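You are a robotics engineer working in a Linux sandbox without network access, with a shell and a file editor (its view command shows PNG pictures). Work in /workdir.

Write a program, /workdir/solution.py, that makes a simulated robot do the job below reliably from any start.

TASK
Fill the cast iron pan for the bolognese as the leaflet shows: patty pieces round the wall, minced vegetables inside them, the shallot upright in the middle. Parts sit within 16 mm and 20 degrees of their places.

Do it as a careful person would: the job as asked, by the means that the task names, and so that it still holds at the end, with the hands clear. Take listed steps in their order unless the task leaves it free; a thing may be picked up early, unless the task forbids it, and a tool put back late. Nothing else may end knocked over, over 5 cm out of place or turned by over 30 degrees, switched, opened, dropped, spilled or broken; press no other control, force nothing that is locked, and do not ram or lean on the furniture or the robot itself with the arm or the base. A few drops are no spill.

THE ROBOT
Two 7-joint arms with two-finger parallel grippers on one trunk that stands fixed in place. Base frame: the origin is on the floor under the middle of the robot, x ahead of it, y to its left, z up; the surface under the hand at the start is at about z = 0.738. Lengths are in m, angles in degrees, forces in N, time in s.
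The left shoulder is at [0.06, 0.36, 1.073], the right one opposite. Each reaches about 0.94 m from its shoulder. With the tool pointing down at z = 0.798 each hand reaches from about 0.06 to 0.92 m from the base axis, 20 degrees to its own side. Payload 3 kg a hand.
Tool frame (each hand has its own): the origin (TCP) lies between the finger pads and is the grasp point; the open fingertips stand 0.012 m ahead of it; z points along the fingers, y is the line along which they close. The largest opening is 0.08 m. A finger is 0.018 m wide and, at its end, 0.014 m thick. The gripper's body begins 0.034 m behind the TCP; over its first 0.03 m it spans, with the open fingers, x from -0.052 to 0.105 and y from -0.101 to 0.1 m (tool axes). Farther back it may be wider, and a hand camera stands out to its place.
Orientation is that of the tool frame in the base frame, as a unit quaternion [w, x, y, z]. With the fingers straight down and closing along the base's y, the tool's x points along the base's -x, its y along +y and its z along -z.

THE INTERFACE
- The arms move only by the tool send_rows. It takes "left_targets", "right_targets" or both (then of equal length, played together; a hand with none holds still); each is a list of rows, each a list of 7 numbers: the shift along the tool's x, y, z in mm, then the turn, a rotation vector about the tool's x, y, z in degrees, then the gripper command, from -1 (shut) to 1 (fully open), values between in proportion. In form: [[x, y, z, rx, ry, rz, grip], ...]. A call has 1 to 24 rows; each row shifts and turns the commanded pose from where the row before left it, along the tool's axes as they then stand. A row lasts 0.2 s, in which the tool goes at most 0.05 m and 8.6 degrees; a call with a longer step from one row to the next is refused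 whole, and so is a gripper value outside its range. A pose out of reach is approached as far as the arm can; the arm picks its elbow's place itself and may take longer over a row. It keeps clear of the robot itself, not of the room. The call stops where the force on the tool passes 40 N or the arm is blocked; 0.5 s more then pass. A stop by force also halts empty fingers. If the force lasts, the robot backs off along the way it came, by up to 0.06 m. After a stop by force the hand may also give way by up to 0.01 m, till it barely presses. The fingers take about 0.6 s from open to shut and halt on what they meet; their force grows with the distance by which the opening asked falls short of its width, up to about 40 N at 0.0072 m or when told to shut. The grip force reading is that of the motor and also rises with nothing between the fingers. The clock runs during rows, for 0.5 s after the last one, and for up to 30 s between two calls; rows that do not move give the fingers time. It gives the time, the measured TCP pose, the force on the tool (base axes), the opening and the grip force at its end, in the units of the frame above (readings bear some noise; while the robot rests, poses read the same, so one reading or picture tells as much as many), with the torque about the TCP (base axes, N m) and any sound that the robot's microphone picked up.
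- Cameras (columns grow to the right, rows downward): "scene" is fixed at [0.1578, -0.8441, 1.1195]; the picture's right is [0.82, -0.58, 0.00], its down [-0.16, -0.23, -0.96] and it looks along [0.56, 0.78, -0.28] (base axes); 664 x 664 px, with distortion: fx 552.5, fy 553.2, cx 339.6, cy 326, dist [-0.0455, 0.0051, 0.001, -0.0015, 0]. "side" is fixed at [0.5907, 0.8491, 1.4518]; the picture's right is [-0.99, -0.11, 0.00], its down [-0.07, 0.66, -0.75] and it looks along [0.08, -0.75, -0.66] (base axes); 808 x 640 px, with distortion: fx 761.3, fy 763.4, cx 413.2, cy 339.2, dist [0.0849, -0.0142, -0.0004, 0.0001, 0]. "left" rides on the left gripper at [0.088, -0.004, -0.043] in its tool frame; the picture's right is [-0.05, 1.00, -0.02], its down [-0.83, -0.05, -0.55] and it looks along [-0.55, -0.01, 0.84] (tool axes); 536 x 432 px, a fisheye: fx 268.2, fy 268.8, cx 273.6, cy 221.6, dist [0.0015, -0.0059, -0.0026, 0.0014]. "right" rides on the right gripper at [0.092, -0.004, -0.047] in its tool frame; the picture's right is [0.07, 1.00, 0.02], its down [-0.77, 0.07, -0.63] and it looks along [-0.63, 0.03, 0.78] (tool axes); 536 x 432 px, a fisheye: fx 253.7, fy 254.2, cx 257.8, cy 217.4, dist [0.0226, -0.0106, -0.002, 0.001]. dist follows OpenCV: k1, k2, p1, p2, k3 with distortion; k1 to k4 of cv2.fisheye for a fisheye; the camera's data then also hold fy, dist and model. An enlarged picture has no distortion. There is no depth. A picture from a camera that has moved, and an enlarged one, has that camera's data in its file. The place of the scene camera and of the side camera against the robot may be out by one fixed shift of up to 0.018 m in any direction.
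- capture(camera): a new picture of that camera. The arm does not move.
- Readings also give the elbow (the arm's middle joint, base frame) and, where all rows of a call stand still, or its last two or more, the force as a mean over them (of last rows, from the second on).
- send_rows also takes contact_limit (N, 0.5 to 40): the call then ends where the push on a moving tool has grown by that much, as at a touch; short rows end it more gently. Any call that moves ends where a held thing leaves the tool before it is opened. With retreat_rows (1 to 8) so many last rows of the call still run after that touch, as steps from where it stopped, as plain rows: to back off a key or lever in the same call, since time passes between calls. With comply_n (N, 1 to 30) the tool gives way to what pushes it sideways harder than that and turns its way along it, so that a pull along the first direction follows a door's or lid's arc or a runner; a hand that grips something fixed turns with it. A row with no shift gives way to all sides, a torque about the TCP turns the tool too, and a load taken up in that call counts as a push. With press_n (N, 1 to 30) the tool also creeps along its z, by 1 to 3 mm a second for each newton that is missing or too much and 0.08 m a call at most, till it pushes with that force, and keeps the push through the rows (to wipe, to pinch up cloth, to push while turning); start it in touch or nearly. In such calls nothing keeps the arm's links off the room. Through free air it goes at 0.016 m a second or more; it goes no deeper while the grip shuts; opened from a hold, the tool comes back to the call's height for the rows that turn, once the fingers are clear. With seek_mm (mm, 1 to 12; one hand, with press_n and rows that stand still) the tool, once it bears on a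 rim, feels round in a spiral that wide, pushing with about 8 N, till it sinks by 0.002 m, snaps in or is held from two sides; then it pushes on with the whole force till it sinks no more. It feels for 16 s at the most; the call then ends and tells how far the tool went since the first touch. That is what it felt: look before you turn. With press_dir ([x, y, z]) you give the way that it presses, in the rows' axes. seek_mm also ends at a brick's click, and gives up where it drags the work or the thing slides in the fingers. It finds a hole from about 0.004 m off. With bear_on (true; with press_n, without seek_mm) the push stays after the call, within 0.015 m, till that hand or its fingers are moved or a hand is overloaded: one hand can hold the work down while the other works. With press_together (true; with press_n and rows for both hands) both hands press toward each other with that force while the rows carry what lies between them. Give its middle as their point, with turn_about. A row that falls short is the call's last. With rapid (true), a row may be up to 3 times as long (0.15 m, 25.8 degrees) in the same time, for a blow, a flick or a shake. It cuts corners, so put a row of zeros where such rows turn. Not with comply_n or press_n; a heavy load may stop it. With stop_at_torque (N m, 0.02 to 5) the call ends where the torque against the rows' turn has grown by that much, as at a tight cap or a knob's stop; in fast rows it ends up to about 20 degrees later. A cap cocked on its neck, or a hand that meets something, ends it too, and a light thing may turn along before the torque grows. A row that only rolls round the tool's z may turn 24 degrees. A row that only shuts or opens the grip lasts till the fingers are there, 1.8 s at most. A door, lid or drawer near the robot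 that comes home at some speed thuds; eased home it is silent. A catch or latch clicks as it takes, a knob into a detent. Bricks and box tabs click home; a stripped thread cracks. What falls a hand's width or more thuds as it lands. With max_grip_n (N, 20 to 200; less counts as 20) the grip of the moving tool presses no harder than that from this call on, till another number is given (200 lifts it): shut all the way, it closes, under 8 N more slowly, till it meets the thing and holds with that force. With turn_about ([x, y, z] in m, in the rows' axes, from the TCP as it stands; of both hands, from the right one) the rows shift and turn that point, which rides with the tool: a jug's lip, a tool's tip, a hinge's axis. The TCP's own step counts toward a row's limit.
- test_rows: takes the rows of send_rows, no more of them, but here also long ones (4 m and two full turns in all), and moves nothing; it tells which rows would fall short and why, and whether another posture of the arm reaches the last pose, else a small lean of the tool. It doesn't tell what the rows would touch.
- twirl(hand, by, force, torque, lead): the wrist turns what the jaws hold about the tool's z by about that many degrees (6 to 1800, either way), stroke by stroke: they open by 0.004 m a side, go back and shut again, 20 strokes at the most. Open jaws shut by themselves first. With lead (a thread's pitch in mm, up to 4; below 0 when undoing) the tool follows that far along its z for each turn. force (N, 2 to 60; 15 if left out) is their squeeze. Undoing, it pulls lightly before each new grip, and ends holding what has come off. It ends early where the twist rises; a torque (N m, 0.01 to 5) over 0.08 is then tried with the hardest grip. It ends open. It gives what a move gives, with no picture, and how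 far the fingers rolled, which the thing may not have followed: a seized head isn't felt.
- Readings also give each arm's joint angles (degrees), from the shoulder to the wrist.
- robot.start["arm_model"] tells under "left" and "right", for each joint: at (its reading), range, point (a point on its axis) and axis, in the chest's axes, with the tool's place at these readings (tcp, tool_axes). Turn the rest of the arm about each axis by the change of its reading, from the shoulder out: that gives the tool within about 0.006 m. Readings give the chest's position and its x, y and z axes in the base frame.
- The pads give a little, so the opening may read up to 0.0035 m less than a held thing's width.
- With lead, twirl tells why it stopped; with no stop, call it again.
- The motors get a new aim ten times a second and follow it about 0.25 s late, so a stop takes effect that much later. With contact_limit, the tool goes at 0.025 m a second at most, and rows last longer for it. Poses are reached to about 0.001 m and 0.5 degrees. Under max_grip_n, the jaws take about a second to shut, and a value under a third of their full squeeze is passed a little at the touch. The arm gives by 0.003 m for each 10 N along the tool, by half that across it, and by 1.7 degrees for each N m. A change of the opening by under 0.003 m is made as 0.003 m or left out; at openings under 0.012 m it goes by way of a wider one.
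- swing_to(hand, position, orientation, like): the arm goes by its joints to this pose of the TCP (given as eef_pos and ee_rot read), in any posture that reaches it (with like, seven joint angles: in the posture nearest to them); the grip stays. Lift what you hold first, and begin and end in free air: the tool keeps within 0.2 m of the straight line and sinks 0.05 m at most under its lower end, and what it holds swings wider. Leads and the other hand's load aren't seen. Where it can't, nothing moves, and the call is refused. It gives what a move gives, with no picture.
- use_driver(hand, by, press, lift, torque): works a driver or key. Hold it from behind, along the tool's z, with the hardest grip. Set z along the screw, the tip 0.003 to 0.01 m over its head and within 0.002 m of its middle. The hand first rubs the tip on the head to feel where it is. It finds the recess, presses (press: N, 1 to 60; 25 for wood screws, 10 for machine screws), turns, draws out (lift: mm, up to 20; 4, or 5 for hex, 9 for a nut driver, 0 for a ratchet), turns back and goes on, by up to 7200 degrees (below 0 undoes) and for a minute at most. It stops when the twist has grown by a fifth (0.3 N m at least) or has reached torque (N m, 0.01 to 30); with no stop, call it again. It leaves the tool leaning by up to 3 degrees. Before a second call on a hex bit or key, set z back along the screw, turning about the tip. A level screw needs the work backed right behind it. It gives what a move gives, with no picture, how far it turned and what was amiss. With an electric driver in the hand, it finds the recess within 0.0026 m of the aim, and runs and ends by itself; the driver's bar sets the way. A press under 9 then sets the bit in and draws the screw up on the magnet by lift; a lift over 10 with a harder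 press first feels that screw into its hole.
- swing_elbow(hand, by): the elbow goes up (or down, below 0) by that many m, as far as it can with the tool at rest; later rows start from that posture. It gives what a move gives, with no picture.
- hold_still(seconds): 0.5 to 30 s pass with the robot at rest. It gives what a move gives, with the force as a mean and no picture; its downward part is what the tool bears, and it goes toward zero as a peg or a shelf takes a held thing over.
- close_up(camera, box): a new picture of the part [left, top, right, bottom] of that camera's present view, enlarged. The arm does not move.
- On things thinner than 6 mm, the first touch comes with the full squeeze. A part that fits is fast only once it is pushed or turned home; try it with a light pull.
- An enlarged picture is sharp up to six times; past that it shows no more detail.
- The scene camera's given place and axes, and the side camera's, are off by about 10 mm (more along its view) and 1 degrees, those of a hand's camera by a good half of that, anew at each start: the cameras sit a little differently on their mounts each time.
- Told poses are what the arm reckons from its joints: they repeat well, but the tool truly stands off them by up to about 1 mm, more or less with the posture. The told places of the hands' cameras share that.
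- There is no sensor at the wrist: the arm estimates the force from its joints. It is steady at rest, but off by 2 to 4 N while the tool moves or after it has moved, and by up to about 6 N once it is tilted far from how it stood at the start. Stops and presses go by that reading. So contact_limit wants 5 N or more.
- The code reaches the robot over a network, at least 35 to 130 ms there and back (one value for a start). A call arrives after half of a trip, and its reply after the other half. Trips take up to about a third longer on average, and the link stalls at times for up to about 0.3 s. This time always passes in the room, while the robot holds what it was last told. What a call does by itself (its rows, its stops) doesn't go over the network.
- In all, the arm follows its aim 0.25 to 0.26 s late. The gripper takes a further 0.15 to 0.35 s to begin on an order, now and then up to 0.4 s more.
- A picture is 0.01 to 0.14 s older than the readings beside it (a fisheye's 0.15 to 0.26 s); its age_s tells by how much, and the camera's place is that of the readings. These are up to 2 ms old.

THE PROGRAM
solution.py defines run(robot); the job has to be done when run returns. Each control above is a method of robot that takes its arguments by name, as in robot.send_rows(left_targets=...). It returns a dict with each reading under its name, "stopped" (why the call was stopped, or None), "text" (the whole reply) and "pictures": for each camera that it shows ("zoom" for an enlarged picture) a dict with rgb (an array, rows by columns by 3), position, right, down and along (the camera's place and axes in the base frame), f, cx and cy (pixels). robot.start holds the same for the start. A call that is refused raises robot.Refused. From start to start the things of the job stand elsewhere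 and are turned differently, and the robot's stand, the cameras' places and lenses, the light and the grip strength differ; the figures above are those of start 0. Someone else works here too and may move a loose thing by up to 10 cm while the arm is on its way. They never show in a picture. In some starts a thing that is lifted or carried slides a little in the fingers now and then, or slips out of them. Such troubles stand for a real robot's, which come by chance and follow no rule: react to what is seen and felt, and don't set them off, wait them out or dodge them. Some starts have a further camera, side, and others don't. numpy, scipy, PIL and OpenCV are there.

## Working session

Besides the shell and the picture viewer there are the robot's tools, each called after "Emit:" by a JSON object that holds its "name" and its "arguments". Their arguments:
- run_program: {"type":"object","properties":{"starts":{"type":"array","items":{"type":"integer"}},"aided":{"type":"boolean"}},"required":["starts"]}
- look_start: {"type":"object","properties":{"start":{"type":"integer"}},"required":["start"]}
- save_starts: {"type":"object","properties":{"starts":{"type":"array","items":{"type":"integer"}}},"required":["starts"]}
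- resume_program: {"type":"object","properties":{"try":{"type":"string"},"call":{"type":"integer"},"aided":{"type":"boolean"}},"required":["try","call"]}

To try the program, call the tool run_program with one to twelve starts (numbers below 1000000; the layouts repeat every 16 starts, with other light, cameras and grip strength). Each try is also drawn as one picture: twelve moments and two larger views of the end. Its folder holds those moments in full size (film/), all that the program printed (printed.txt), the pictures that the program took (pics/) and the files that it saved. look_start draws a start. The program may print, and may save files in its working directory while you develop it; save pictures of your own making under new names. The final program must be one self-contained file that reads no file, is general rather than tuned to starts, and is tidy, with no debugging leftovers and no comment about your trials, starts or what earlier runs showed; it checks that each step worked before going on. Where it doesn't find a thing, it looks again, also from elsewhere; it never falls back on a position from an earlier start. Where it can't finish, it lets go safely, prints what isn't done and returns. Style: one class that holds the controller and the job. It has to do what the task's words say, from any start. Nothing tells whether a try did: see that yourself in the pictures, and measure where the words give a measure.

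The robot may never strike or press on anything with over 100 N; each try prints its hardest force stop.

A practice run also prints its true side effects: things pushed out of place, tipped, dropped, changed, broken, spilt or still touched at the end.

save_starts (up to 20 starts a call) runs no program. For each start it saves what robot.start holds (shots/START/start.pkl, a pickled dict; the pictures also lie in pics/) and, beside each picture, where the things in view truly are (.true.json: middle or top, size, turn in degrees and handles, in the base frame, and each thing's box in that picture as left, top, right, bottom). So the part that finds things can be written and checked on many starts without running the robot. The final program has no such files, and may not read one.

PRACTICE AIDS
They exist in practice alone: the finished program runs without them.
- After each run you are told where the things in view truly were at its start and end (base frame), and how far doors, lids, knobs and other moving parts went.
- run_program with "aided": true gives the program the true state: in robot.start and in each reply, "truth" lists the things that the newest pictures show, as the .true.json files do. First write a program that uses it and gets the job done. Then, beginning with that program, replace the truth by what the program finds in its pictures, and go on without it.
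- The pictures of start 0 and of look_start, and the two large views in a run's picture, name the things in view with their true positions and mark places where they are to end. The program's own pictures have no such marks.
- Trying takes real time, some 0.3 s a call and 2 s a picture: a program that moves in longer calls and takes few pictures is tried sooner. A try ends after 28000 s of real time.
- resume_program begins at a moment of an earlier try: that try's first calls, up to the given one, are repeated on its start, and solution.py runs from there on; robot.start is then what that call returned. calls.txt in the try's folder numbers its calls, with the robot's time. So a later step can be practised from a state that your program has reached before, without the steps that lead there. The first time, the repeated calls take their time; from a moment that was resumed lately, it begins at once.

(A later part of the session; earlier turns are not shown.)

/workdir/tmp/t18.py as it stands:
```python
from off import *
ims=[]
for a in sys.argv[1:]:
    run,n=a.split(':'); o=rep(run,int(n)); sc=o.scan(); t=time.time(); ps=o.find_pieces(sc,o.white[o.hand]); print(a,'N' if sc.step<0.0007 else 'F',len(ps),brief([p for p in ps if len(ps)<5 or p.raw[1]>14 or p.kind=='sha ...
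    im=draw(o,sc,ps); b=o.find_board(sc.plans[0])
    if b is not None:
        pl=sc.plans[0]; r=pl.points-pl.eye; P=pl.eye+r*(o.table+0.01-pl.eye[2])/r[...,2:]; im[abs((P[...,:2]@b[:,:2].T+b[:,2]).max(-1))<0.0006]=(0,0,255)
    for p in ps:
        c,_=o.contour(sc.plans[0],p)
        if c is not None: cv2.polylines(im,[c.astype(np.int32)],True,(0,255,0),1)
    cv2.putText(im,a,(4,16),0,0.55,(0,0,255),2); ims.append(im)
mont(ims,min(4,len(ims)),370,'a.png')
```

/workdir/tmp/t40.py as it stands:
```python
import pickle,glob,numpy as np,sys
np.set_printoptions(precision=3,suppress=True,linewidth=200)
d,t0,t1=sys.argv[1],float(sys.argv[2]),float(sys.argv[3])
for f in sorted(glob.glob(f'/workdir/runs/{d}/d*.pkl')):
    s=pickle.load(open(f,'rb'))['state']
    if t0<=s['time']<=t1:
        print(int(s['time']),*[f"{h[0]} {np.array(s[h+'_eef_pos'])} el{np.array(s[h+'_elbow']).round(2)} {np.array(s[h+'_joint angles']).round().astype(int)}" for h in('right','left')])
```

Emit:
{"name": "run_program", "arguments": {"starts": [256,257,258,259,260,265,267,268,270,272,273,275]}}

```text
start 256: the program ran to its end; ended at 1212 s after 769 calls; force stops 0; side effects: none; picture: runs/020_start256/film.png
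truly, at the start (base frame, m): cast iron pan middle [0.706, 0.001, 0.768], turned -88.0 degrees; patty piece middle [0.675, -0.286, 0.76], turned 136.0 degrees; patty piece middle [0.632, 0.412, 0.755], turned -105.0 degrees; patty piece middle [0.55, -0.252, 0.76], turned -131.0 degrees; patty piece middle [0.641, 0.331, 0.76], turned 45.0 degrees; patty piece middle [0.822, -0.355, 0.76], turned 150.0 degrees; patty piece middle [0.624, 0.263, 0.76], turned -9.0 degrees; patty piece middle [0.783, -0.475, 0.75], turned -161.0 degrees; patty piece middle [0.739, 0.45, 0.76], turned 69.0 degrees; patty piece middle [0.681, -0.412, 0.76], turned -92.0 degrees; patty piece middle [0.731, 0.291, 0.76], turned -134.0 degrees; minced carrot portion middle [0.684, -0.233, 0.759], turned -32.0 degrees; minced celery portion middle [0.915, 0.314, 0.759], turned -111.0 degrees; minced onion portion middle [0.607, -0.419, 0.759], turned -66.0 degrees; minced carrot portion middle [0.923, 0.416, 0.754], turned 1.0 degrees; minced celery portion middle [0.838, 0.167, 0.753], turned 89.0 degrees
truly, at the end (base frame, m): cast iron pan middle [0.706, 0.001, 0.768], turned -88.0 degrees; patty piece middle [0.803, -0.029, 0.755], turned 175.0 degrees; patty piece middle [0.803, 0.035, 0.755], turned 96.0 degrees; patty piece middle [0.769, -0.084, 0.755], turned -61.0 degrees; patty piece middle [0.763, 0.086, 0.755], turned -6.0 degrees; patty piece middle [0.706, -0.102, 0.755], turned 140.0 degrees; patty piece middle [0.603, 0.027, 0.755], turned -58.0 degrees; patty piece middle [0.647, -0.082, 0.755], turned 171.0 degrees; patty piece middle [0.639, 0.084, 0.755], turned 69.0 degrees; patty piece middle [0.606, -0.035, 0.755], turned -62.0 degrees; patty piece middle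 [0.702, 0.105, 0.755], turned -145.0 degrees; minced carrot portion middle [0.704, -0.048, 0.754], turned -23.0 degrees; minced celery portion middle [0.661, 0.021, 0.754], turned 9.0 degrees; minced onion portion middle [0.666, -0.024, 0.754], turned -26.0 degrees; minced carrot portion middle [0.704, 0.046, 0.754], turned 49.0 degrees; minced celery portion middle [0.746, -0.023, 0.754], turned -22.0 degrees
Trying again: the celery is no longer where it was seen
Trying again: the celery is no longer where it was seen
Trying again: the celery is no longer where it was seen
Trying again: the celery is no longer where it was seen
The pan is filled.

start 257: the program ran to its end; ended at 1055 s after 687 calls; force stops 0; side effects: none; picture: runs/020_start257/film.png
truly, at the start (base frame, m): cast iron pan middle [0.658, -0.194, 0.777], turned -94.0 degrees; patty piece middle [0.525, -0.611, 0.768], turned 64.0 degrees; patty piece middle [0.565, 0.025, 0.768], turned -136.0 degrees; patty piece middle [0.64, -0.555, 0.768], turned 100.0 degrees; patty piece middle [0.527, 0.109, 0.768], turned -143.0 degrees; patty piece middle [0.672, -0.646, 0.768], turned 25.0 degrees; patty piece middle [0.648, 0.088, 0.768], turned -171.0 degrees; patty piece middle [0.777, -0.621, 0.768], turned 51.0 degrees; patty piece middle [0.642, 0.161, 0.768], turned -108.0 degrees; patty piece middle [0.639, -0.444, 0.768], turned -126.0 degrees; patty piece middle [0.628, 0.239, 0.768], turned 72.0 degrees; minced carrot portion middle [0.821, -0.487, 0.767], turned -32.0 degrees; minced celery portion middle [0.727, 0.067, 0.767], turned 15.0 degrees; minced onion portion middle [0.808, -0.546, 0.767], turned -22.0 degrees; minced carrot portion middle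 [0.746, -0.542, 0.767], turned 46.0 degrees; minced celery portion middle [0.861, 0.128, 0.757], turned -175.0 degrees
truly, at the end (base frame, m): cast iron pan middle [0.658, -0.194, 0.777], turned -94.0 degrees; patty piece middle [0.724, -0.111, 0.763], turned -6.0 degrees; patty piece middle [0.559, -0.155, 0.763], turned -145.0 degrees; patty piece middle [0.714, -0.282, 0.763], turned 121.0 degrees; patty piece middle [0.59, -0.276, 0.763], turned 178.0 degrees; patty piece middle [0.757, -0.233, 0.763], turned 75.0 degrees; patty piece middle [0.664, -0.087, 0.763], turned 178.0 degrees; patty piece middle [0.65, -0.299, 0.763], turned 61.0 degrees; patty piece middle [0.604, -0.106, 0.763], turned -137.0 degrees; patty piece middle [0.76, -0.17, 0.763], turned -145.0 degrees; patty piece middle [0.56, -0.221, 0.763], turned 30.0 degrees; minced carrot portion middle [0.66, -0.146, 0.762], turned -4.0 degrees; minced celery portion middle [0.697, -0.22, 0.762], turned -35.0 degrees; minced onion portion middle [0.7, -0.173, 0.762], turned 9.0 degrees; minced carrot portion middle [0.656, -0.243, 0.762], turned 67.0 degrees; minced celery portion middle [0.618, -0.168, 0.762], turned -176.0 degrees
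The pan is filled.

start 258: the program ran to its end; ended at 1072 s after 710 calls; force stops 0; side effects: none; picture: runs/020_start258/film.png
truly, at the start (base frame, m): cast iron pan middle [0.642, -0.071, 0.762], turned -97.0 degrees; patty piece middle [0.563, -0.398, 0.753], turned 102.0 degrees; patty piece middle [0.555, 0.332, 0.753], turned 130.0 degrees; patty piece middle [0.657, -0.368, 0.753], turned -13.0 degrees; patty piece middle [0.495, 0.253, 0.753], turned -152.0 degrees; patty piece middle [0.495, -0.397, 0.753], turned 127.0 degrees; patty piece middle [0.49, 0.305, 0.753], turned 52.0 degrees; patty piece middle [0.712, -0.516, 0.753], turned 31.0 degrees; patty piece middle [0.629, 0.147, 0.753], turned -44.0 degrees; patty piece middle [0.715, -0.471, 0.753], turned 92.0 degrees; patty piece middle [0.544, 0.231, 0.753], turned 117.0 degrees; minced carrot portion middle [0.719, -0.405, 0.752], turned -18.0 degrees; minced celery portion middle [0.565, -0.492, 0.752], turned 58.0 degrees; minced onion portion middle [0.761, 0.342, 0.752], turned 65.0 degrees; minced carrot portion middle [0.612, -0.431, 0.752], turned -17.0 degrees; minced celery portion middle [0.699, 0.352, 0.752], turned -9.0 degrees
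truly, at the end (base frame, m): cast iron pan middle [0.642, -0.071, 0.762], turned -97.0 degrees; patty piece middle [0.742, -0.051, 0.749], turned -18.0 degrees; patty piece middle [0.592, 0.021, 0.749], turned 100.0 degrees; patty piece middle [0.629, -0.173, 0.749], turned 6.0 degrees; patty piece middle [0.541, -0.091, 0.749], turned -152.0 degrees; patty piece middle [0.572, -0.147, 0.749], turned 158.0 degrees; patty piece middle [0.713, 0.006, 0.749], turned 41.0 degrees; patty piece middle [0.691, -0.162, 0.749], turned 61.0 degrees; patty piece middle [0.547, -0.027, 0.749], turned -124.0 degrees; patty piece middle [0.73, -0.112, 0.749], turned 123.0 degrees; patty piece middle [0.655, 0.036, 0.749], turned 87.0 degrees; minced carrot portion middle [0.646, -0.024, 0.748], turned 11.0 degrees; minced celery portion middle [0.679, -0.099, 0.748], turned 98.0 degrees; minced onion portion middle [0.685, -0.051, 0.748], turned 34.0 degrees; minced carrot portion middle [0.636, -0.116, 0.748], turned 14.0 degrees; minced celery portion middle [0.606, -0.042, 0.748], turned -35.0 degrees
The pan is filled.

start 259: the program ran to its end; ended at 1191 s after 757 calls; force stops 0; side effects: none; picture: runs/020_start259/film.png
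truly, at the start (base frame, m): cast iron pan middle [0.739, -0.146, 0.761], turned -72.0 degrees; patty piece middle [0.632, -0.492, 0.754], turned 66.0 degrees; patty piece middle [0.524, 0.265, 0.754], turned 94.0 degrees; patty piece middle [0.711, -0.587, 0.754], turned -117.0 degrees; patty piece middle [0.556, 0.127, 0.754], turned 108.0 degrees; patty piece middle [0.905, -0.491, 0.754], turned 128.0 degrees; patty piece middle [0.55, 0.022, 0.749], turned -157.0 degrees; patty piece middle [0.718, -0.501, 0.754], turned -160.0 degrees; patty piece middle [0.668, 0.27, 0.754], turned -86.0 degrees; patty piece middle [0.637, -0.446, 0.754], turned -113.0 degrees; patty piece middle [0.664, 0.089, 0.754], turned -55.0 degrees; minced carrot portion middle [0.786, 0.214, 0.753], turned 33.0 degrees; minced celery portion middle [0.844, -0.461, 0.753], turned 28.0 degrees; minced onion portion middle [0.738, -0.35, 0.748], turned -93.0 degrees; minced carrot portion middle [0.718, 0.271, 0.753], turned -180.0 degrees; minced celery portion middle [0.793, -0.539, 0.753], turned 21.0 degrees
truly, at the end (base frame, m): cast iron pan middle [0.739, -0.146, 0.761], turned -72.0 degrees; patty piece middle [0.663, -0.204, 0.749], turned 85.0 degrees; patty piece middle [0.822, -0.204, 0.749], turned 55.0 degrees; patty piece middle [0.77, -0.053, 0.749], turned -77.0 degrees; patty piece middle [0.643, -0.147, 0.749], turned -2.0 degrees; patty piece middle [0.82, -0.085, 0.749], turned 177.0 degrees; patty piece middle [0.712, -0.239, 0.749], turned -167.0 degrees; patty piece middle [0.772, -0.239, 0.749], turned -139.0 degrees; patty piece middle [0.658, -0.089, 0.749], turned -116.0 degrees; patty piece middle [0.841, -0.144, 0.749], turned -12.0 degrees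; patty piece middle [0.708, -0.052, 0.749], turned -55.0 degrees; minced carrot portion middle [0.726, -0.104, 0.748], turned 2.0 degrees; minced celery portion middle [0.697, -0.138, 0.748], turned 158.0 degrees; minced onion portion middle [0.711, -0.178, 0.748], turned 17.0 degrees; minced carrot portion middle [0.753, -0.19, 0.748], turned 149.0 degrees; minced celery portion middle [0.783, -0.154, 0.748], turned 51.0 degrees
The pan is filled.

start 260: the program ran to its end; ended at 1939 s after 1301 calls; force stops 0; side effects: none; picture: runs/020_start260/film.png
truly, at the start (base frame, m): cast iron pan middle [0.684, 0.041, 0.773], turned -81.0 degrees; patty piece middle [0.561, -0.186, 0.767], turned 86.0 degrees; patty piece middle [0.606, 0.418, 0.767], turned 78.0 degrees; patty piece middle [0.608, -0.412, 0.767], turned 63.0 degrees; patty piece middle [0.588, 0.373, 0.767], turned -98.0 degrees; patty piece middle [0.887, -0.255, 0.756], turned -60.0 degrees; patty piece middle [0.639, 0.264, 0.767], turned 22.0 degrees; patty piece middle [0.66, -0.408, 0.767], turned -82.0 degrees; patty piece middle [0.673, 0.379, 0.767], turned -81.0 degrees; patty piece middle [0.787, -0.308, 0.767], turned 176.0 degrees; patty piece middle [0.661, 0.456, 0.767], turned 3.0 degrees; minced carrot portion middle [0.76, -0.375, 0.766], turned -129.0 degrees; minced celery portion middle [0.788, -0.243, 0.766], turned 105.0 degrees; minced onion portion middle [0.8, 0.286, 0.766], turned 96.0 degrees; minced carrot portion middle [0.839, 0.523, 0.766], turned -97.0 degrees; minced celery portion middle [0.781, -0.173, 0.766], turned 41.0 degrees
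truly, at the end (base frame, m): cast iron pan middle [0.684, 0.041, 0.773], turned -81.0 degrees; patty piece middle [0.749, -0.028, 0.761], turned 155.0 degrees; patty piece middle [0.728, 0.123, 0.761], turned -13.0 degrees; patty piece middle [0.6, -0.001, 0.761], turned 104.0 degrees; patty piece middle [0.778, 0.024, 0.761], turned 42.0 degrees; patty piece middle [0.885, -0.239, 0.756], turned -55.0 degrees; patty piece middle [0.672, 0.13, 0.761], turned 11.0 degrees; patty piece middle [0.697, -0.055, 0.761], turned -32.0 degrees; patty piece middle [0.617, 0.108, 0.761], turned -100.0 degrees; patty piece middle [0.64, -0.045, 0.761], turned -165.0 degrees; patty piece middle [0.767, 0.08, 0.761], turned -101.0 degrees; minced carrot portion middle [0.76, -0.375, 0.766], turned -129.0 degrees; minced celery portion middle [0.788, -0.243, 0.766], turned 105.0 degrees; minced onion portion middle [0.8, 0.285, 0.766], turned 95.0 degrees; minced carrot portion middle [0.839, 0.523, 0.766], turned -97.0 degrees; minced celery portion middle [0.781, -0.173, 0.766], turned 41.0 degrees
Trying again: the fingers did not feel the patty
Trying again: the fingers did not feel the patty
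Searching on: the right hand could not step aside
Trying again: the fingers did not feel the patty
Trying again: the right hand did not get there: out of reach
Trying again: the right hand did not get there: out of reach
Trying again: the right hand did not get there: out of reach
Trying again: the right hand did not get there: out of reach
Trying again: the right hand did not get there: out of reach
Trying again: the right hand did not get there: out of reach
Trying again: the right hand did not get there: out of reach
Trying again: the right hand did not get there: out of reach
Trying again: the right hand did not get there: out of reach
Not done: the pan still lacks 1 patty, 2 carrot, 2 celery, 2 onion, 1 shallot

start 265: the program ran to its end; ended at 1379 s after 862 calls; force stops 0; side effects: none; picture: runs/020_start265/film.png
truly, at the start (base frame, m): cast iron pan middle [0.724, -0.046, 0.771], turned -81.0 degrees; patty piece middle [0.67, -0.263, 0.764], turned -126.0 degrees; patty piece middle [0.669, 0.296, 0.764], turned 53.0 degrees; patty piece middle [0.848, -0.383, 0.764], turned 163.0 degrees; patty piece middle [0.551, 0.259, 0.764], turned 93.0 degrees; patty piece middle [0.662, -0.472, 0.764], turned 155.0 degrees; patty piece middle [0.662, 0.155, 0.764], turned 111.0 degrees; patty piece middle [0.778, -0.281, 0.764], turned 142.0 degrees; patty piece middle [0.559, 0.141, 0.764], turned 114.0 degrees; patty piece middle [0.673, -0.377, 0.764], turned -35.0 degrees; patty piece middle [0.635, 0.395, 0.764], turned 159.0 degrees; minced carrot portion middle [0.759, -0.483, 0.763], turned 93.0 degrees; minced celery portion middle [0.919, -0.257, 0.763], turned -79.0 degrees; minced onion portion middle [0.854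, -0.455, 0.763], turned 8.0 degrees; minced carrot portion middle [0.751, 0.455, 0.753], turned -5.0 degrees; minced celery portion middle [0.794, 0.175, 0.763], turned 142.0 degrees
truly, at the end (base frame, m): cast iron pan middle [0.724, -0.046, 0.771], turned -81.0 degrees; patty piece middle [0.821, -0.064, 0.759], turned 134.0 degrees; patty piece middle [0.656, 0.023, 0.759], turned 23.0 degrees; patty piece middle [0.633, -0.092, 0.759], turned 33.0 degrees; patty piece middle [0.627, -0.033, 0.759], turned 63.0 degrees; patty piece middle [0.677, -0.137, 0.759], turned -175.0 degrees; patty piece middle [0.814, -0.007, 0.759], turned -141.0 degrees; patty piece middle [0.736, -0.146, 0.759], turned 152.0 degrees; patty piece middle [0.708, 0.052, 0.759], turned 74.0 degrees; patty piece middle [0.793, -0.121, 0.759], turned -15.0 degrees; patty piece middle [0.771, 0.042, 0.759], turned 129.0 degrees; minced carrot portion middle [0.728, -0.092, 0.758], turned 64.0 degrees; minced celery portion middle [0.919, -0.257, 0.763], turned -79.0 degrees; minced onion portion middle [0.687, -0.076, 0.758], turned -63.0 degrees; minced carrot portion middle [0.717, -0.004, 0.758], turned -25.0 degrees; minced celery portion middle [0.679, -0.031, 0.758], turned 125.0 degrees
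Trying again: the onion is no longer where it was seen
Trying again: the onion is no longer where it was seen
Trying again: the onion is no longer where it was seen
Trying again: the onion is no longer where it was seen
Trying again: the onion is no longer where it was seen
Trying again: the onion is no longer where it was seen
Trying again: the onion is no longer where it was seen
Trying again: the onion is no longer where it was seen
Trying again: the onion is no longer where it was seen
Trying again: the onion is no longer where it was seen
Trying again: the onion is no longer where it was seen
Trying again: the onion is no longer where it was seen
Trying again: the onion is no longer where it was seen
Trying again: the onion is no longer where it was seen
Trying again: the onion is no longer where it was seen
Trying again: the onion is no longer where it was seen
Trying again: the onion is no longer where it was seen
Trying again: the onion is no longer where it was seen
Trying again: the onion is no longer where it was seen
Trying again: the onion is no longer where it was seen
Trying again: the onion is no longer where it was seen
Trying again: the onion is no longer where it was seen
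Trying again: the onion is no longer where it was seen
Not done: the pan still lacks 1 celery, 1 onion, 1 shallot

start 267: the program ran to its end; ended at 1079 s after 705 calls; force stops 0; side effects: none; picture: runs/020_start267/film.png
truly, at the start (base frame, m): cast iron pan middle [0.704, -0.046, 0.763], turned -71.0 degrees; patty piece middle [0.766, -0.484, 0.755], turned 138.0 degrees; patty piece middle [0.561, 0.408, 0.755], turned 169.0 degrees; patty piece middle [0.613, -0.373, 0.755], turned 142.0 degrees; patty piece middle [0.56, 0.296, 0.755], turned 169.0 degrees; patty piece middle [0.655, -0.447, 0.755], turned 144.0 degrees; patty piece middle [0.6, 0.174, 0.755], turned 6.0 degrees; patty piece middle [0.838, -0.46, 0.755], turned 154.0 degrees; patty piece middle [0.529, 0.178, 0.755], turned -136.0 degrees; patty piece middle [0.708, -0.301, 0.755], turned -164.0 degrees; patty piece middle [0.68, 0.394, 0.755], turned -14.0 degrees; minced carrot portion middle [0.871, -0.349, 0.754], turned -58.0 degrees; minced celery portion middle [0.854, -0.277, 0.754], turned 164.0 degrees; minced onion portion middle [0.758, 0.385, 0.754], turned -108.0 degrees; minced carrot portion middle [0.711, 0.163, 0.754], turned 179.0 degrees; minced celery portion middle [0.889, -0.436, 0.754], turned -117.0 degrees
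truly, at the end (base frame, m): cast iron pan middle [0.704, -0.046, 0.763], turned -71.0 degrees; patty piece middle [0.734, -0.142, 0.751], turned 159.0 degrees; patty piece middle [0.621, 0.012, 0.751], turned 130.0 degrees; patty piece middle [0.801, -0.046, 0.751], turned -117.0 degrees; patty piece middle [0.602, -0.049, 0.751], turned 138.0 degrees; patty piece middle [0.623, -0.108, 0.751], turned -175.0 degrees; patty piece middle [0.668, 0.045, 0.751], turned -6.0 degrees; patty piece middle [0.675, -0.144, 0.751], turned 94.0 degrees; patty piece middle [0.78, 0.011, 0.751], turned -149.0 degrees; patty piece middle [0.785, -0.104, 0.751], turned -155.0 degrees; patty piece middle [0.731, 0.048, 0.751], turned -34.0 degrees; minced carrot portion middle [0.718, -0.091, 0.75], turned -137.0 degrees; minced celery portion middle [0.658, -0.038, 0.75], turned -146.0 degrees; minced onion portion middle [0.732, -0.014, 0.75], turned -138.0 degrees; minced carrot portion middle [0.688, -0.004, 0.75], turned 179.0 degrees; minced celery portion middle [0.747, -0.056, 0.75], turned -117.0 degrees
The pan is filled.

start 268: the program ran to its end; ended at 1117 s after 732 calls; force stops 0; side effects: none; picture: runs/020_start268/film.png
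truly, at the start (base frame, m): cast iron pan middle [0.691, -0.165, 0.777], turned -86.0 degrees; patty piece middle [0.553, -0.395, 0.763], turned 98.0 degrees; patty piece middle [0.615, 0.248, 0.768], turned 82.0 degrees; patty piece middle [0.577, -0.517, 0.768], turned -65.0 degrees; patty piece middle [0.636, 0.056, 0.768], turned -42.0 degrees; patty piece middle [0.713, -0.544, 0.768], turned 122.0 degrees; patty piece middle [0.553, 0.08, 0.768], turned -108.0 degrees; patty piece middle [0.733, -0.381, 0.768], turned 83.0 degrees; patty piece middle [0.677, 0.208, 0.768], turned -29.0 degrees; patty piece middle [0.864, -0.452, 0.768], turned -165.0 degrees; patty piece middle [0.571, 0.156, 0.768], turned 40.0 degrees; minced carrot portion middle [0.843, 0.172, 0.766], turned 178.0 degrees; minced celery portion middle [0.782, 0.064, 0.766], turned 167.0 degrees; minced onion portion middle [0.768, -0.539, 0.766], turned 0.0 degrees; minced carrot portion middle [0.818, -0.474, 0.766], turned 17.0 degrees; minced celery portion middle [0.761, -0.605, 0.766], turned 176.0 degrees
truly, at the end (base frame, m): cast iron pan middle [0.691, -0.165, 0.777], turned -86.0 degrees; patty piece middle [0.635, -0.251, 0.764], turned 38.0 degrees; patty piece middle [0.595, -0.2, 0.764], turned 73.0 degrees; patty piece middle [0.745, -0.078, 0.764], turned -106.0 degrees; patty piece middle [0.784, -0.127, 0.764], turned -101.0 degrees; patty piece middle [0.756, -0.241, 0.764], turned -177.0 degrees; patty piece middle [0.585, -0.138, 0.764], turned -127.0 degrees; patty piece middle [0.695, -0.268, 0.764], turned 92.0 degrees; patty piece middle [0.622, -0.083, 0.764], turned -61.0 degrees; patty piece middle [0.79, -0.191, 0.764], turned -166.0 degrees; patty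 piece middle [0.682, -0.064, 0.764], turned 20.0 degrees; minced carrot portion middle [0.687, -0.119, 0.763], turned -114.0 degrees; minced celery portion middle [0.647, -0.144, 0.763], turned 107.0 degrees; minced onion portion middle [0.652, -0.189, 0.763], turned 30.0 degrees; minced carrot portion middle [0.692, -0.211, 0.763], turned 36.0 degrees; minced celery portion middle [0.731, -0.185, 0.763], turned -144.0 degrees
The pan is filled.

start 270: the program ran to its end; ended at 1138 s after 752 calls; force stops 0; side effects: none; picture: runs/020_start270/film.png
truly, at the start (base frame, m): cast iron pan middle [0.723, -0.09, 0.776], turned -96.0 degrees; patty piece middle [0.906, -0.355, 0.768], turned -31.0 degrees; patty piece middle [0.642, 0.338, 0.768], turned 68.0 degrees; patty piece middle [0.674, -0.418, 0.768], turned 109.0 degrees; patty piece middle [0.591, 0.25, 0.768], turned 108.0 degrees; patty piece middle [0.749, -0.517, 0.768], turned -14.0 degrees; patty piece middle [0.588, 0.161, 0.768], turned -139.0 degrees; patty piece middle [0.634, -0.373, 0.768], turned -67.0 degrees; patty piece middle [0.682, 0.129, 0.768], turned 165.0 degrees; patty piece middle [0.718, -0.317, 0.768], turned 22.0 degrees; patty piece middle [0.651, 0.198, 0.768], turned -112.0 degrees; minced carrot portion middle [0.745, 0.259, 0.767], turned -51.0 degrees; minced celery portion middle [0.816, 0.286, 0.767], turned -45.0 degrees; minced onion portion middle [0.663, -0.542, 0.767], turned 24.0 degrees; minced carrot portion middle [0.692, -0.502, 0.767], turned 12.0 degrees; minced celery portion middle [0.759, 0.394, 0.758], turned -72.0 degrees
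truly, at the end (base frame, m): cast iron pan middle [0.723, -0.09, 0.776], turned -96.0 degrees; patty piece middle [0.656, -0.163, 0.763], turned -151.0 degrees; patty piece middle [0.628, -0.111, 0.763], turned 28.0 degrees; patty piece middle [0.81, -0.13, 0.763], turned -170.0 degrees; patty piece middle [0.673, -0.005, 0.763], turned 88.0 degrees; patty piece middle [0.712, -0.19, 0.763], turned -35.0 degrees; patty piece middle [0.633, -0.051, 0.763], turned -159.0 degrees; patty piece middle [0.786, -0.02, 0.763], turned -117.0 degrees; patty piece middle [0.817, -0.068, 0.763], turned -176.0 degrees; patty piece middle [0.769, -0.176, 0.763], turned 34.0 degrees; patty piece middle [0.733, 0.007, 0.763], turned -122.0 degrees; minced carrot portion middle [0.728, -0.048, 0.763], turned -83.0 degrees; minced celery portion middle [0.687, -0.064, 0.763], turned -25.0 degrees; minced onion portion middle [0.682, -0.108, 0.763], turned 64.0 degrees; minced carrot portion middle [0.718, -0.134, 0.763], turned 41.0 degrees; minced celery portion middle [0.757, -0.116, 0.763], turned -52.0 degrees
The pan is filled.

start 272: the program ran to its end; ended at 1357 s after 787 calls; force stops 0; side effects: none; picture: runs/020_start272/film.png
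truly, at the start (base frame, m): cast iron pan middle [0.706, 0.001, 0.768], turned -88.0 degrees; patty piece middle [0.675, -0.286, 0.76], turned 136.0 degrees; patty piece middle [0.632, 0.412, 0.755], turned -105.0 degrees; patty piece middle [0.55, -0.252, 0.76], turned -131.0 degrees; patty piece middle [0.641, 0.331, 0.76], turned 45.0 degrees; patty piece middle [0.822, -0.355, 0.76], turned 150.0 degrees; patty piece middle [0.624, 0.263, 0.76], turned -9.0 degrees; patty piece middle [0.783, -0.475, 0.75], turned -161.0 degrees; patty piece middle [0.739, 0.45, 0.76], turned 69.0 degrees; patty piece middle [0.681, -0.412, 0.76], turned -92.0 degrees; patty piece middle [0.731, 0.291, 0.76], turned -134.0 degrees; minced carrot portion middle [0.684, -0.233, 0.759], turned -32.0 degrees; minced celery portion middle [0.915, 0.314, 0.759], turned -111.0 degrees; minced onion portion middle [0.607, -0.419, 0.759], turned -66.0 degrees; minced carrot portion middle [0.923, 0.416, 0.754], turned 1.0 degrees; minced celery portion middle [0.838, 0.167, 0.753], turned 89.0 degrees
truly, at the end (base frame, m): cast iron pan middle [0.706, 0.001, 0.768], turned -88.0 degrees; patty piece middle [0.607, -0.036, 0.755], turned -124.0 degrees; patty piece middle [0.706, 0.103, 0.755], turned 166.0 degrees; patty piece middle [0.77, -0.085, 0.755], turned -92.0 degrees; patty piece middle [0.609, 0.028, 0.755], turned 15.0 degrees; patty piece middle [0.709, -0.104, 0.755], turned 140.0 degrees; patty piece middle [0.804, 0.031, 0.755], turned -58.0 degrees; patty piece middle [0.643, -0.088, 0.755], turned -157.0 degrees; patty piece middle [0.646, 0.08, 0.755], turned 33.0 degrees; patty piece middle [0.807, -0.032, 0.755], turned -52.0 degrees; patty piece middle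 [0.766, 0.083, 0.755], turned -145.0 degrees; minced carrot portion middle [0.708, -0.048, 0.754], turned -23.0 degrees; minced celery portion middle [0.665, 0.021, 0.754], turned 8.0 degrees; minced onion portion middle [0.668, -0.025, 0.754], turned -26.0 degrees; minced carrot portion middle [0.707, 0.046, 0.754], turned 15.0 degrees; minced celery portion middle [0.838, 0.166, 0.753], turned 89.0 degrees
Trying again: the celery is no longer where it was seen
Trying again: the celery is no longer where it was seen
Trying again: the celery is no longer where it was seen
Trying again: the celery is no longer where it was seen
Trying again: the celery is no longer where it was seen
Trying again: the celery is no longer where it was seen
Trying again: the celery is no longer where it was seen
Trying again: the celery is no longer where it was seen
Trying again: the celery is no longer where it was seen
Trying again: the celery is no longer where it was seen
Trying again: the celery is no longer where it was seen
Not done: the pan still lacks 1 celery, 1 shallot

start 273: the program ran to its end; ended at 1252 s after 784 calls; force stops 0; side effects: none; picture: runs/020_start273/film.png
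truly, at the start (base frame, m): cast iron pan middle [0.658, -0.194, 0.777], turned -94.0 degrees; patty piece middle [0.525, -0.611, 0.768], turned 64.0 degrees; patty piece middle [0.565, 0.025, 0.768], turned -136.0 degrees; patty piece middle [0.64, -0.555, 0.768], turned 100.0 degrees; patty piece middle [0.527, 0.109, 0.768], turned -143.0 degrees; patty piece middle [0.672, -0.646, 0.768], turned 25.0 degrees; patty piece middle [0.648, 0.088, 0.768], turned -171.0 degrees; patty piece middle [0.777, -0.621, 0.768], turned 51.0 degrees; patty piece middle [0.642, 0.161, 0.768], turned -108.0 degrees; patty piece middle [0.639, -0.444, 0.768], turned -126.0 degrees; patty piece middle [0.628, 0.239, 0.768], turned 72.0 degrees; minced carrot portion middle [0.821, -0.487, 0.767], turned -32.0 degrees; minced celery portion middle [0.727, 0.067, 0.767], turned 15.0 degrees; minced onion portion middle [0.808, -0.546, 0.767], turned -22.0 degrees; minced carrot portion middle [0.746, -0.542, 0.767], turned 46.0 degrees; minced celery portion middle [0.861, 0.128, 0.757], turned -175.0 degrees
truly, at the end (base frame, m): cast iron pan middle [0.658, -0.194, 0.777], turned -94.0 degrees; patty piece middle [0.723, -0.114, 0.763], turned -6.0 degrees; patty piece middle [0.664, -0.085, 0.763], turned -156.0 degrees; patty piece middle [0.709, -0.28, 0.763], turned 122.0 degrees; patty piece middle [0.561, -0.152, 0.763], turned -163.0 degrees; patty piece middle [0.754, -0.233, 0.763], turned 75.0 degrees; patty piece middle [0.589, -0.275, 0.763], turned 128.0 degrees; patty piece middle [0.649, -0.3, 0.763], turned 60.0 degrees; patty piece middle [0.604, -0.104, 0.763], turned -128.0 degrees; patty piece middle [0.757, -0.169, 0.763], turned -146.0 degrees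; patty piece middle [0.554, -0.221, 0.763], turned 32.0 degrees; minced carrot portion middle [0.66, -0.148, 0.762], turned 0.0 degrees; minced celery portion middle [0.696, -0.221, 0.762], turned -35.0 degrees; minced onion portion middle [0.698, -0.174, 0.762], turned 10.0 degrees; minced carrot portion middle [0.653, -0.241, 0.762], turned 66.0 degrees; minced celery portion middle [0.618, -0.167, 0.762], turned -177.0 degrees
The pan is filled.

start 275: the program ran to its end; ended at 1470 s after 890 calls; force stops 0; side effects: none; picture: runs/020_start275/film.png
truly, at the start (base frame, m): cast iron pan middle [0.739, -0.146, 0.761], turned -72.0 degrees; patty piece middle [0.632, -0.492, 0.754], turned 66.0 degrees; patty piece middle [0.524, 0.265, 0.754], turned 94.0 degrees; patty piece middle [0.711, -0.587, 0.754], turned -117.0 degrees; patty piece middle [0.556, 0.127, 0.754], turned 108.0 degrees; patty piece middle [0.905, -0.491, 0.754], turned 128.0 degrees; patty piece middle [0.55, 0.022, 0.749], turned -157.0 degrees; patty piece middle [0.718, -0.501, 0.754], turned -160.0 degrees; patty piece middle [0.668, 0.27, 0.754], turned -86.0 degrees; patty piece middle [0.637, -0.446, 0.754], turned -112.0 degrees; patty piece middle [0.664, 0.089, 0.754], turned -55.0 degrees; minced carrot portion middle [0.786, 0.214, 0.753], turned 33.0 degrees; minced celery portion middle [0.844, -0.461, 0.753], turned 28.0 degrees; minced onion portion middle [0.738, -0.35, 0.748], turned -93.0 degrees; minced carrot portion middle [0.718, 0.271, 0.753], turned -180.0 degrees; minced celery portion middle [0.793, -0.539, 0.753], turned 21.0 degrees
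truly, at the end (base frame, m): cast iron pan middle [0.739, -0.146, 0.761], turned -72.0 degrees; patty piece middle [0.771, -0.24, 0.749], turned 85.0 degrees; patty piece middle [0.821, -0.205, 0.749], turned 55.0 degrees; patty piece middle [0.768, -0.054, 0.749], turned -77.0 degrees; patty piece middle [0.705, -0.047, 0.749], turned -161.0 degrees; patty piece middle [0.824, -0.087, 0.749], turned 177.0 degrees; patty piece middle [0.708, -0.239, 0.749], turned -178.0 degrees; patty piece middle [0.659, -0.206, 0.749], turned -140.0 degrees; patty piece middle [0.658, -0.089, 0.749], turned -115.0 degrees; patty piece middle [0.841, -0.144, 0.749], turned -13.0 degrees; patty piece middle [0.639, -0.147, 0.749], turned -75.0 degrees; minced carrot portion middle [0.725, -0.104, 0.748], turned -7.0 degrees; minced celery portion middle [0.783, -0.154, 0.748], turned 48.0 degrees; minced onion portion middle [0.707, -0.183, 0.748], turned -5.0 degrees; minced carrot portion middle [0.753, -0.192, 0.748], turned 150.0 degrees; minced celery portion middle [0.689, -0.135, 0.748], turned 57.0 degrees
Trying again: the carrot is no longer where it was seen
Trying again: the carrot is no longer where it was seen
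Trying again: the carrot is no longer where it was seen
Trying again: no piece can be brought to an open place
Trying again: no piece can be brought to an open place
Trying again: no piece can be brought to an open place
Trying again: no piece can be brought to an open place
Trying again: no piece can be brought to an open place
Trying again: no piece can be brought to an open place
Trying again: no piece can be brought to an open place
Trying again: no piece can be brought to an open place
Trying again: no piece can be brought to an open place
Trying again: no piece can be brought to an open place
Not done: the pan still lacks 1 shallot
```

```bash
cd /workdir; f=runs/020_start260/log.txt; n=$(grep -n 'did not feel' $f | head -1 | cut -d: -f1); sed -n "$((n-4)),$((n+45))p" $f | sed 's/the force on the tool.*got//' | grep -v '^.[0-9]*. LOOK d[0-9]* F' | cut -c1-190 | head -32; python3 tmp/t40.py 020_start260 500 1000 | cut -c1-90 | awk 'NR%2'
```

```text
[726] LOOK d57 N 0.1s ca(0.839,0.523 z10.3 t1 D1.0) pa(0.761,0.501 z7.7 t2 D2.0)
[726] TAKE left patty [0.761 0.501 0.766] t0 -> [0.59  0.056 0.761] cost 3.9 slack 12 lean 0/0 rise 9.5/10.5
[734] CREEP [-0.1  0.4 33.1] [ 0.4 -0.1 -0.5] 0.2 [0.5, 0.2, -1.0]
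[764] PINCH 36.5 45.0:0.1 42.0:0.1 39.0:0.1 36.0:0.0 36.0:0.0m 35.0:0.0 35.0:0.1m 33.0:0.1 33.0:0.1m 31.0:0.1 31.0:0.1m False
[768] PRINT Trying again: the fingers did not feel the patty
[792] ELBOW left [0.289, 0.491, 1.265] [0.2938, 0.434, 1.2892] None [ 0.4 -0.6  0.5] 0.0
[941] ELBOW left [-0.0329, 0.5031, 1.3518] [0.014, 0.3639, 1.3959] None [ 0.1 -0.1 -0.2] 0.1
[948] LOOK d79 N 0.2s ca(0.839,0.523 z9.2 t4 D0.9) pa(0.760,0.500 z7.0 t3 D1.8)
[948] TAKE left patty [0.76  0.5   0.766] t0 -> [0.59  0.056 0.761] cost 4.3 slack 12 lean 0/0 rise 9.5/10.5
[956] CREEP [-0.1 -0.1 33.2] [ 0.4  0.2 -0.3] 0.1 [0.0, -0.5, -0.2]
[987] PINCH 36.5 45.0:0.0 42.0:0.0 39.0:0.1 36.0:0.1 36.0:0.1m 35.0:0.1 35.0:0.1m 33.0:0.0 33.0:0.0m 31.0:0.1 31.0:0.1m False
[991] PRINT Trying again: the fingers did not feel the patty
[1126] PRINT Searching on: the right hand could not step aside
502 r [ 0.691 -0.008  0.974] el[ 0.29 -0.33  1.3 ] [  -6   34   39  100  -33   36 -160] l 
520 r [ 0.419 -0.513  1.   ] el[ 0.04 -0.29  1.39] [ -46  -24   24  153   13   50 -190] l 
555 r [ 0.419 -0.512  1.   ] el[ 0.04 -0.29  1.39] [ -46  -24   24  153   12   50 -190] l 
573 r [ 0.559 -0.186  0.808] el[ 0.28 -0.38  1.31] [-16  31  34 126 -34  38  -6] l [0.421 
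606 r [0.619 0.039 0.969] el[ 0.28 -0.27  1.29] [ 10  36  40  92 -55  70 -65] l [0.421 0.5
624 r [ 0.419 -0.512  1.   ] el[ 0.04 -0.31  1.4 ] [ -40  -23   18  153    9   49 -106] l 
656 r [ 0.419 -0.512  1.   ] el[ 0.04 -0.31  1.4 ] [ -40  -23   18  153    9   49 -106] l 
676 r [ 0.788 -0.308  0.809] el[ 0.36 -0.4   1.2 ] [-14  54  24  79 -25  51 -13] l [0.418 
712 r [0.62  0.04  0.969] el[ 0.27 -0.25  1.3 ] [ 19  33  28  92 -48  66 -68] l [0.418 0.5
730 r [ 0.42  -0.512  1.001] el[ 0.02 -0.34  1.4 ] [ -25  -22    2  153    1   49 -100] l 
781 r [ 0.42  -0.512  1.001] el[ 0.02 -0.34  1.4 ] [ -25  -22    2  153    1   49 -100] l 
798 r [ 0.42  -0.512  1.001] el[ 0.02 -0.34  1.4 ] [ -25  -22    2  153    1   49 -100] l 
814 r [ 0.42  -0.513  1.001] el[ 0.02 -0.34  1.4 ] [ -25  -22    2  153    1   49 -100] l 
834 r [ 0.42  -0.512  1.001] el[ 0.02 -0.34  1.4 ] [ -25  -22    2  153    1   49 -100] l 
850 r [ 0.42  -0.512  1.001] el[ 0.02 -0.34  1.4 ] [ -25  -22    2  153    1   49 -100] l 
873 r [ 0.398 -0.081  0.963] el[ 0.04 -0.3   1.39] [  2 -14  46 151 -42  39 -68] l [0.42  
889 r [ 0.528 -0.232  0.962] el[ 0.11 -0.32  1.39] [-14  -4  35 144 -56  37 -68] l [0.42  
906 r [ 0.368 -0.288  0.969] el[-0.01 -0.56  1.32] [ 56 -52 -42 174 -72  57 -80] l [0.42  
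922 r [ 0.512 -0.381  0.971] el[ 0.09 -0.47  1.38] [ 66 -22 -63 148 -65  50 -70] l [0.42  
936 r [ 0.443 -0.484  0.962] el[ 0.06 -0.22  1.37] [ 117   31 -124  164  -21   21  -94] l 
953 r [ 0.419 -0.513  1.   ] el[ 0.05 -0.28  1.39] [ 128   25 -151  153   16   50 -135] l 
```

```bash
cd /workdir; cat tmp/t22.py; for s in 265 272 275 256; do echo == $s; grep -B1 'no longer' runs/020_start$s/log.txt | grep TAKE | cut -c1-150 | awk 'NR<=3 || NR%6==0'; done
```

```text
from off import *
ims=[]; ok=[]
for f in sorted(glob.glob(f'/workdir/runs/{sys.argv[1]}/d*_piece.pkl')):
    o=Rep(f); p=o.piece; sg=unit(o.view.eye-p.middle); plan=o.plan_view(o.view,p.middle,0.05,0.0006,bearing(sg)+90,sg); o.describe(plan,o.white[o.hand])
    c,con=o.contour(plan,p); ex=abs(o.excess_mm(plan,p,c)).mean() if c is not None else 9; cm=o.colour_misfit(p.kind,np.median(plan.chroma[o.silhouette(plan,p)],0))
    if o.shows(plan,p): ok.append((con,ex,cm))
    if not o.shows(plan,p) or ex>2.3 or con<0.55:
        im=cv2.resize(show(plan.rgb),None,fx=2,fy=2); cv2.polylines(im,[cv2.convexHull((2*o.on_plan(plan,o.surface(p))).astype(np.int32))],True,(255,0,0),1)
        if c is not None: cv2.polylines(im,[2*c.astype(np.int32)],True,(0,255,0),1)
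        cv2.putText(im,f'{f[-18:-10]} {p.kind[:2]} {con:.2f} {ex:.1f} {cm:.1f}',(4,16),0,0.55,(0,0,255),2); ims.append(im)
print(len(ok),np.percentile(ok,[0,10,50,90,100],axis=0).T); mont(ims[:24],6,240,'m.png')
== 265
[777] TAKE left onion [0.896 0.304 0.752] t0 -> [ 0.758 -0.022  0.757] cost 6.4 slack 12 lean 18/18 rise 9.5/10.5
[798] TAKE left onion [0.896 0.304 0.752] t0 -> [ 0.758 -0.022  0.757] cost 6.8 slack 12 lean 18/18 rise 9.5/10.5
[817] TAKE left onion [0.896 0.304 0.752] t0 -> [ 0.758 -0.022  0.757] cost 7.6 slack 12 lean 18/18 rise 9.5/10.5
[878] TAKE left onion [0.895 0.304 0.752] t0 -> [ 0.758 -0.022  0.757] cost 8.8 slack 12 lean 18/18 rise 9.5/10.5
[1125] TAKE left onion [0.896 0.304 0.752] t0 -> [ 0.758 -0.022  0.757] cost 6.7 slack 12 lean 18/18 rise 9.5/10.5
[1249] TAKE left onion [0.896 0.304 0.752] t0 -> [ 0.758 -0.022  0.757] cost 7.1 slack 12 lean 18/18 rise 9.5/10.5
== 272
[956] TAKE left celery [0.838 0.167 0.753] t24 -> [ 0.748 -0.024  0.754] cost 20.1 slack 12 lean 15/15 rise 9.5/10.5
[985] TAKE left celery [0.838 0.166 0.753] t25 -> [ 0.748 -0.024  0.754] cost 21.1 slack 12 lean 16/15 rise 9.5/10.5
[1016] TAKE left celery [0.838 0.166 0.753] t23 -> [ 0.748 -0.024  0.754] cost 23.0 slack 12 lean 20/9 rise 9.3/10.5
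[1171] TAKE left celery [0.838 0.166 0.753] t24 -> [ 0.748 -0.024  0.754] cost 23.0 slack 12 lean 20/9 rise 9.3/10.5
== 275
[870] TAKE left carrot [0.786 0.213 0.753] t0 -> [ 0.725 -0.104  0.748] cost 11.3 slack 12 lean 12/12 rise 9.5/14.5
[886] TAKE left carrot [0.786 0.213 0.753] t0 -> [ 0.725 -0.104  0.748] cost 12.2 slack 12 lean 12/12 rise 9.5/14.5
[903] TAKE left carrot [0.786 0.213 0.753] t0 -> [ 0.725 -0.104  0.748] cost 11.5 slack 12 lean 12/12 rise 9.5/14.5
== 256
[917] TAKE left celery [0.838 0.165 0.753] t26 -> [ 0.745 -0.022  0.754] cost 17.1 slack 12 lean 20/6 rise 9.2/10.5
[941] TAKE left celery [0.838 0.166 0.753] t25 -> [ 0.745 -0.022  0.754] cost 19.9 slack 12 lean 15/12 rise 8.5/10.5
[969] TAKE left celery [0.838 0.166 0.754] t27 -> [ 0.745 -0.022  0.754] cost 19.0 slack 12 lean 21/18 rise 9.5/10.5
```

```bash
cd /workdir/tmp; export OMP_NUM_THREADS=1 OPENBLAS_NUM_THREADS=1; sed -i "s/mont(ims\[:24\],6,240/mont(ims[::(len(ims)+17)\/\/18],6,240/" t22.py; python3 t22.py '020*'; python3 t18.py 260:57 260:79
```

```text
210 [[0.6  0.88 0.98 0.99 1.  ]
 [0.21 0.46 0.87 1.31 2.58]
 [0.   0.   0.   0.13 1.48]]
260:57 N 2 ca(0.839,0.523 z10.3 t1 D1.0) pa(0.761,0.501 z7.7 t2 D2.0)
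260:79 N 2 ca(0.839,0.523 z9.2 t4 D0.9) pa(0.760,0.500 z7.0 t3 D1.8)
```

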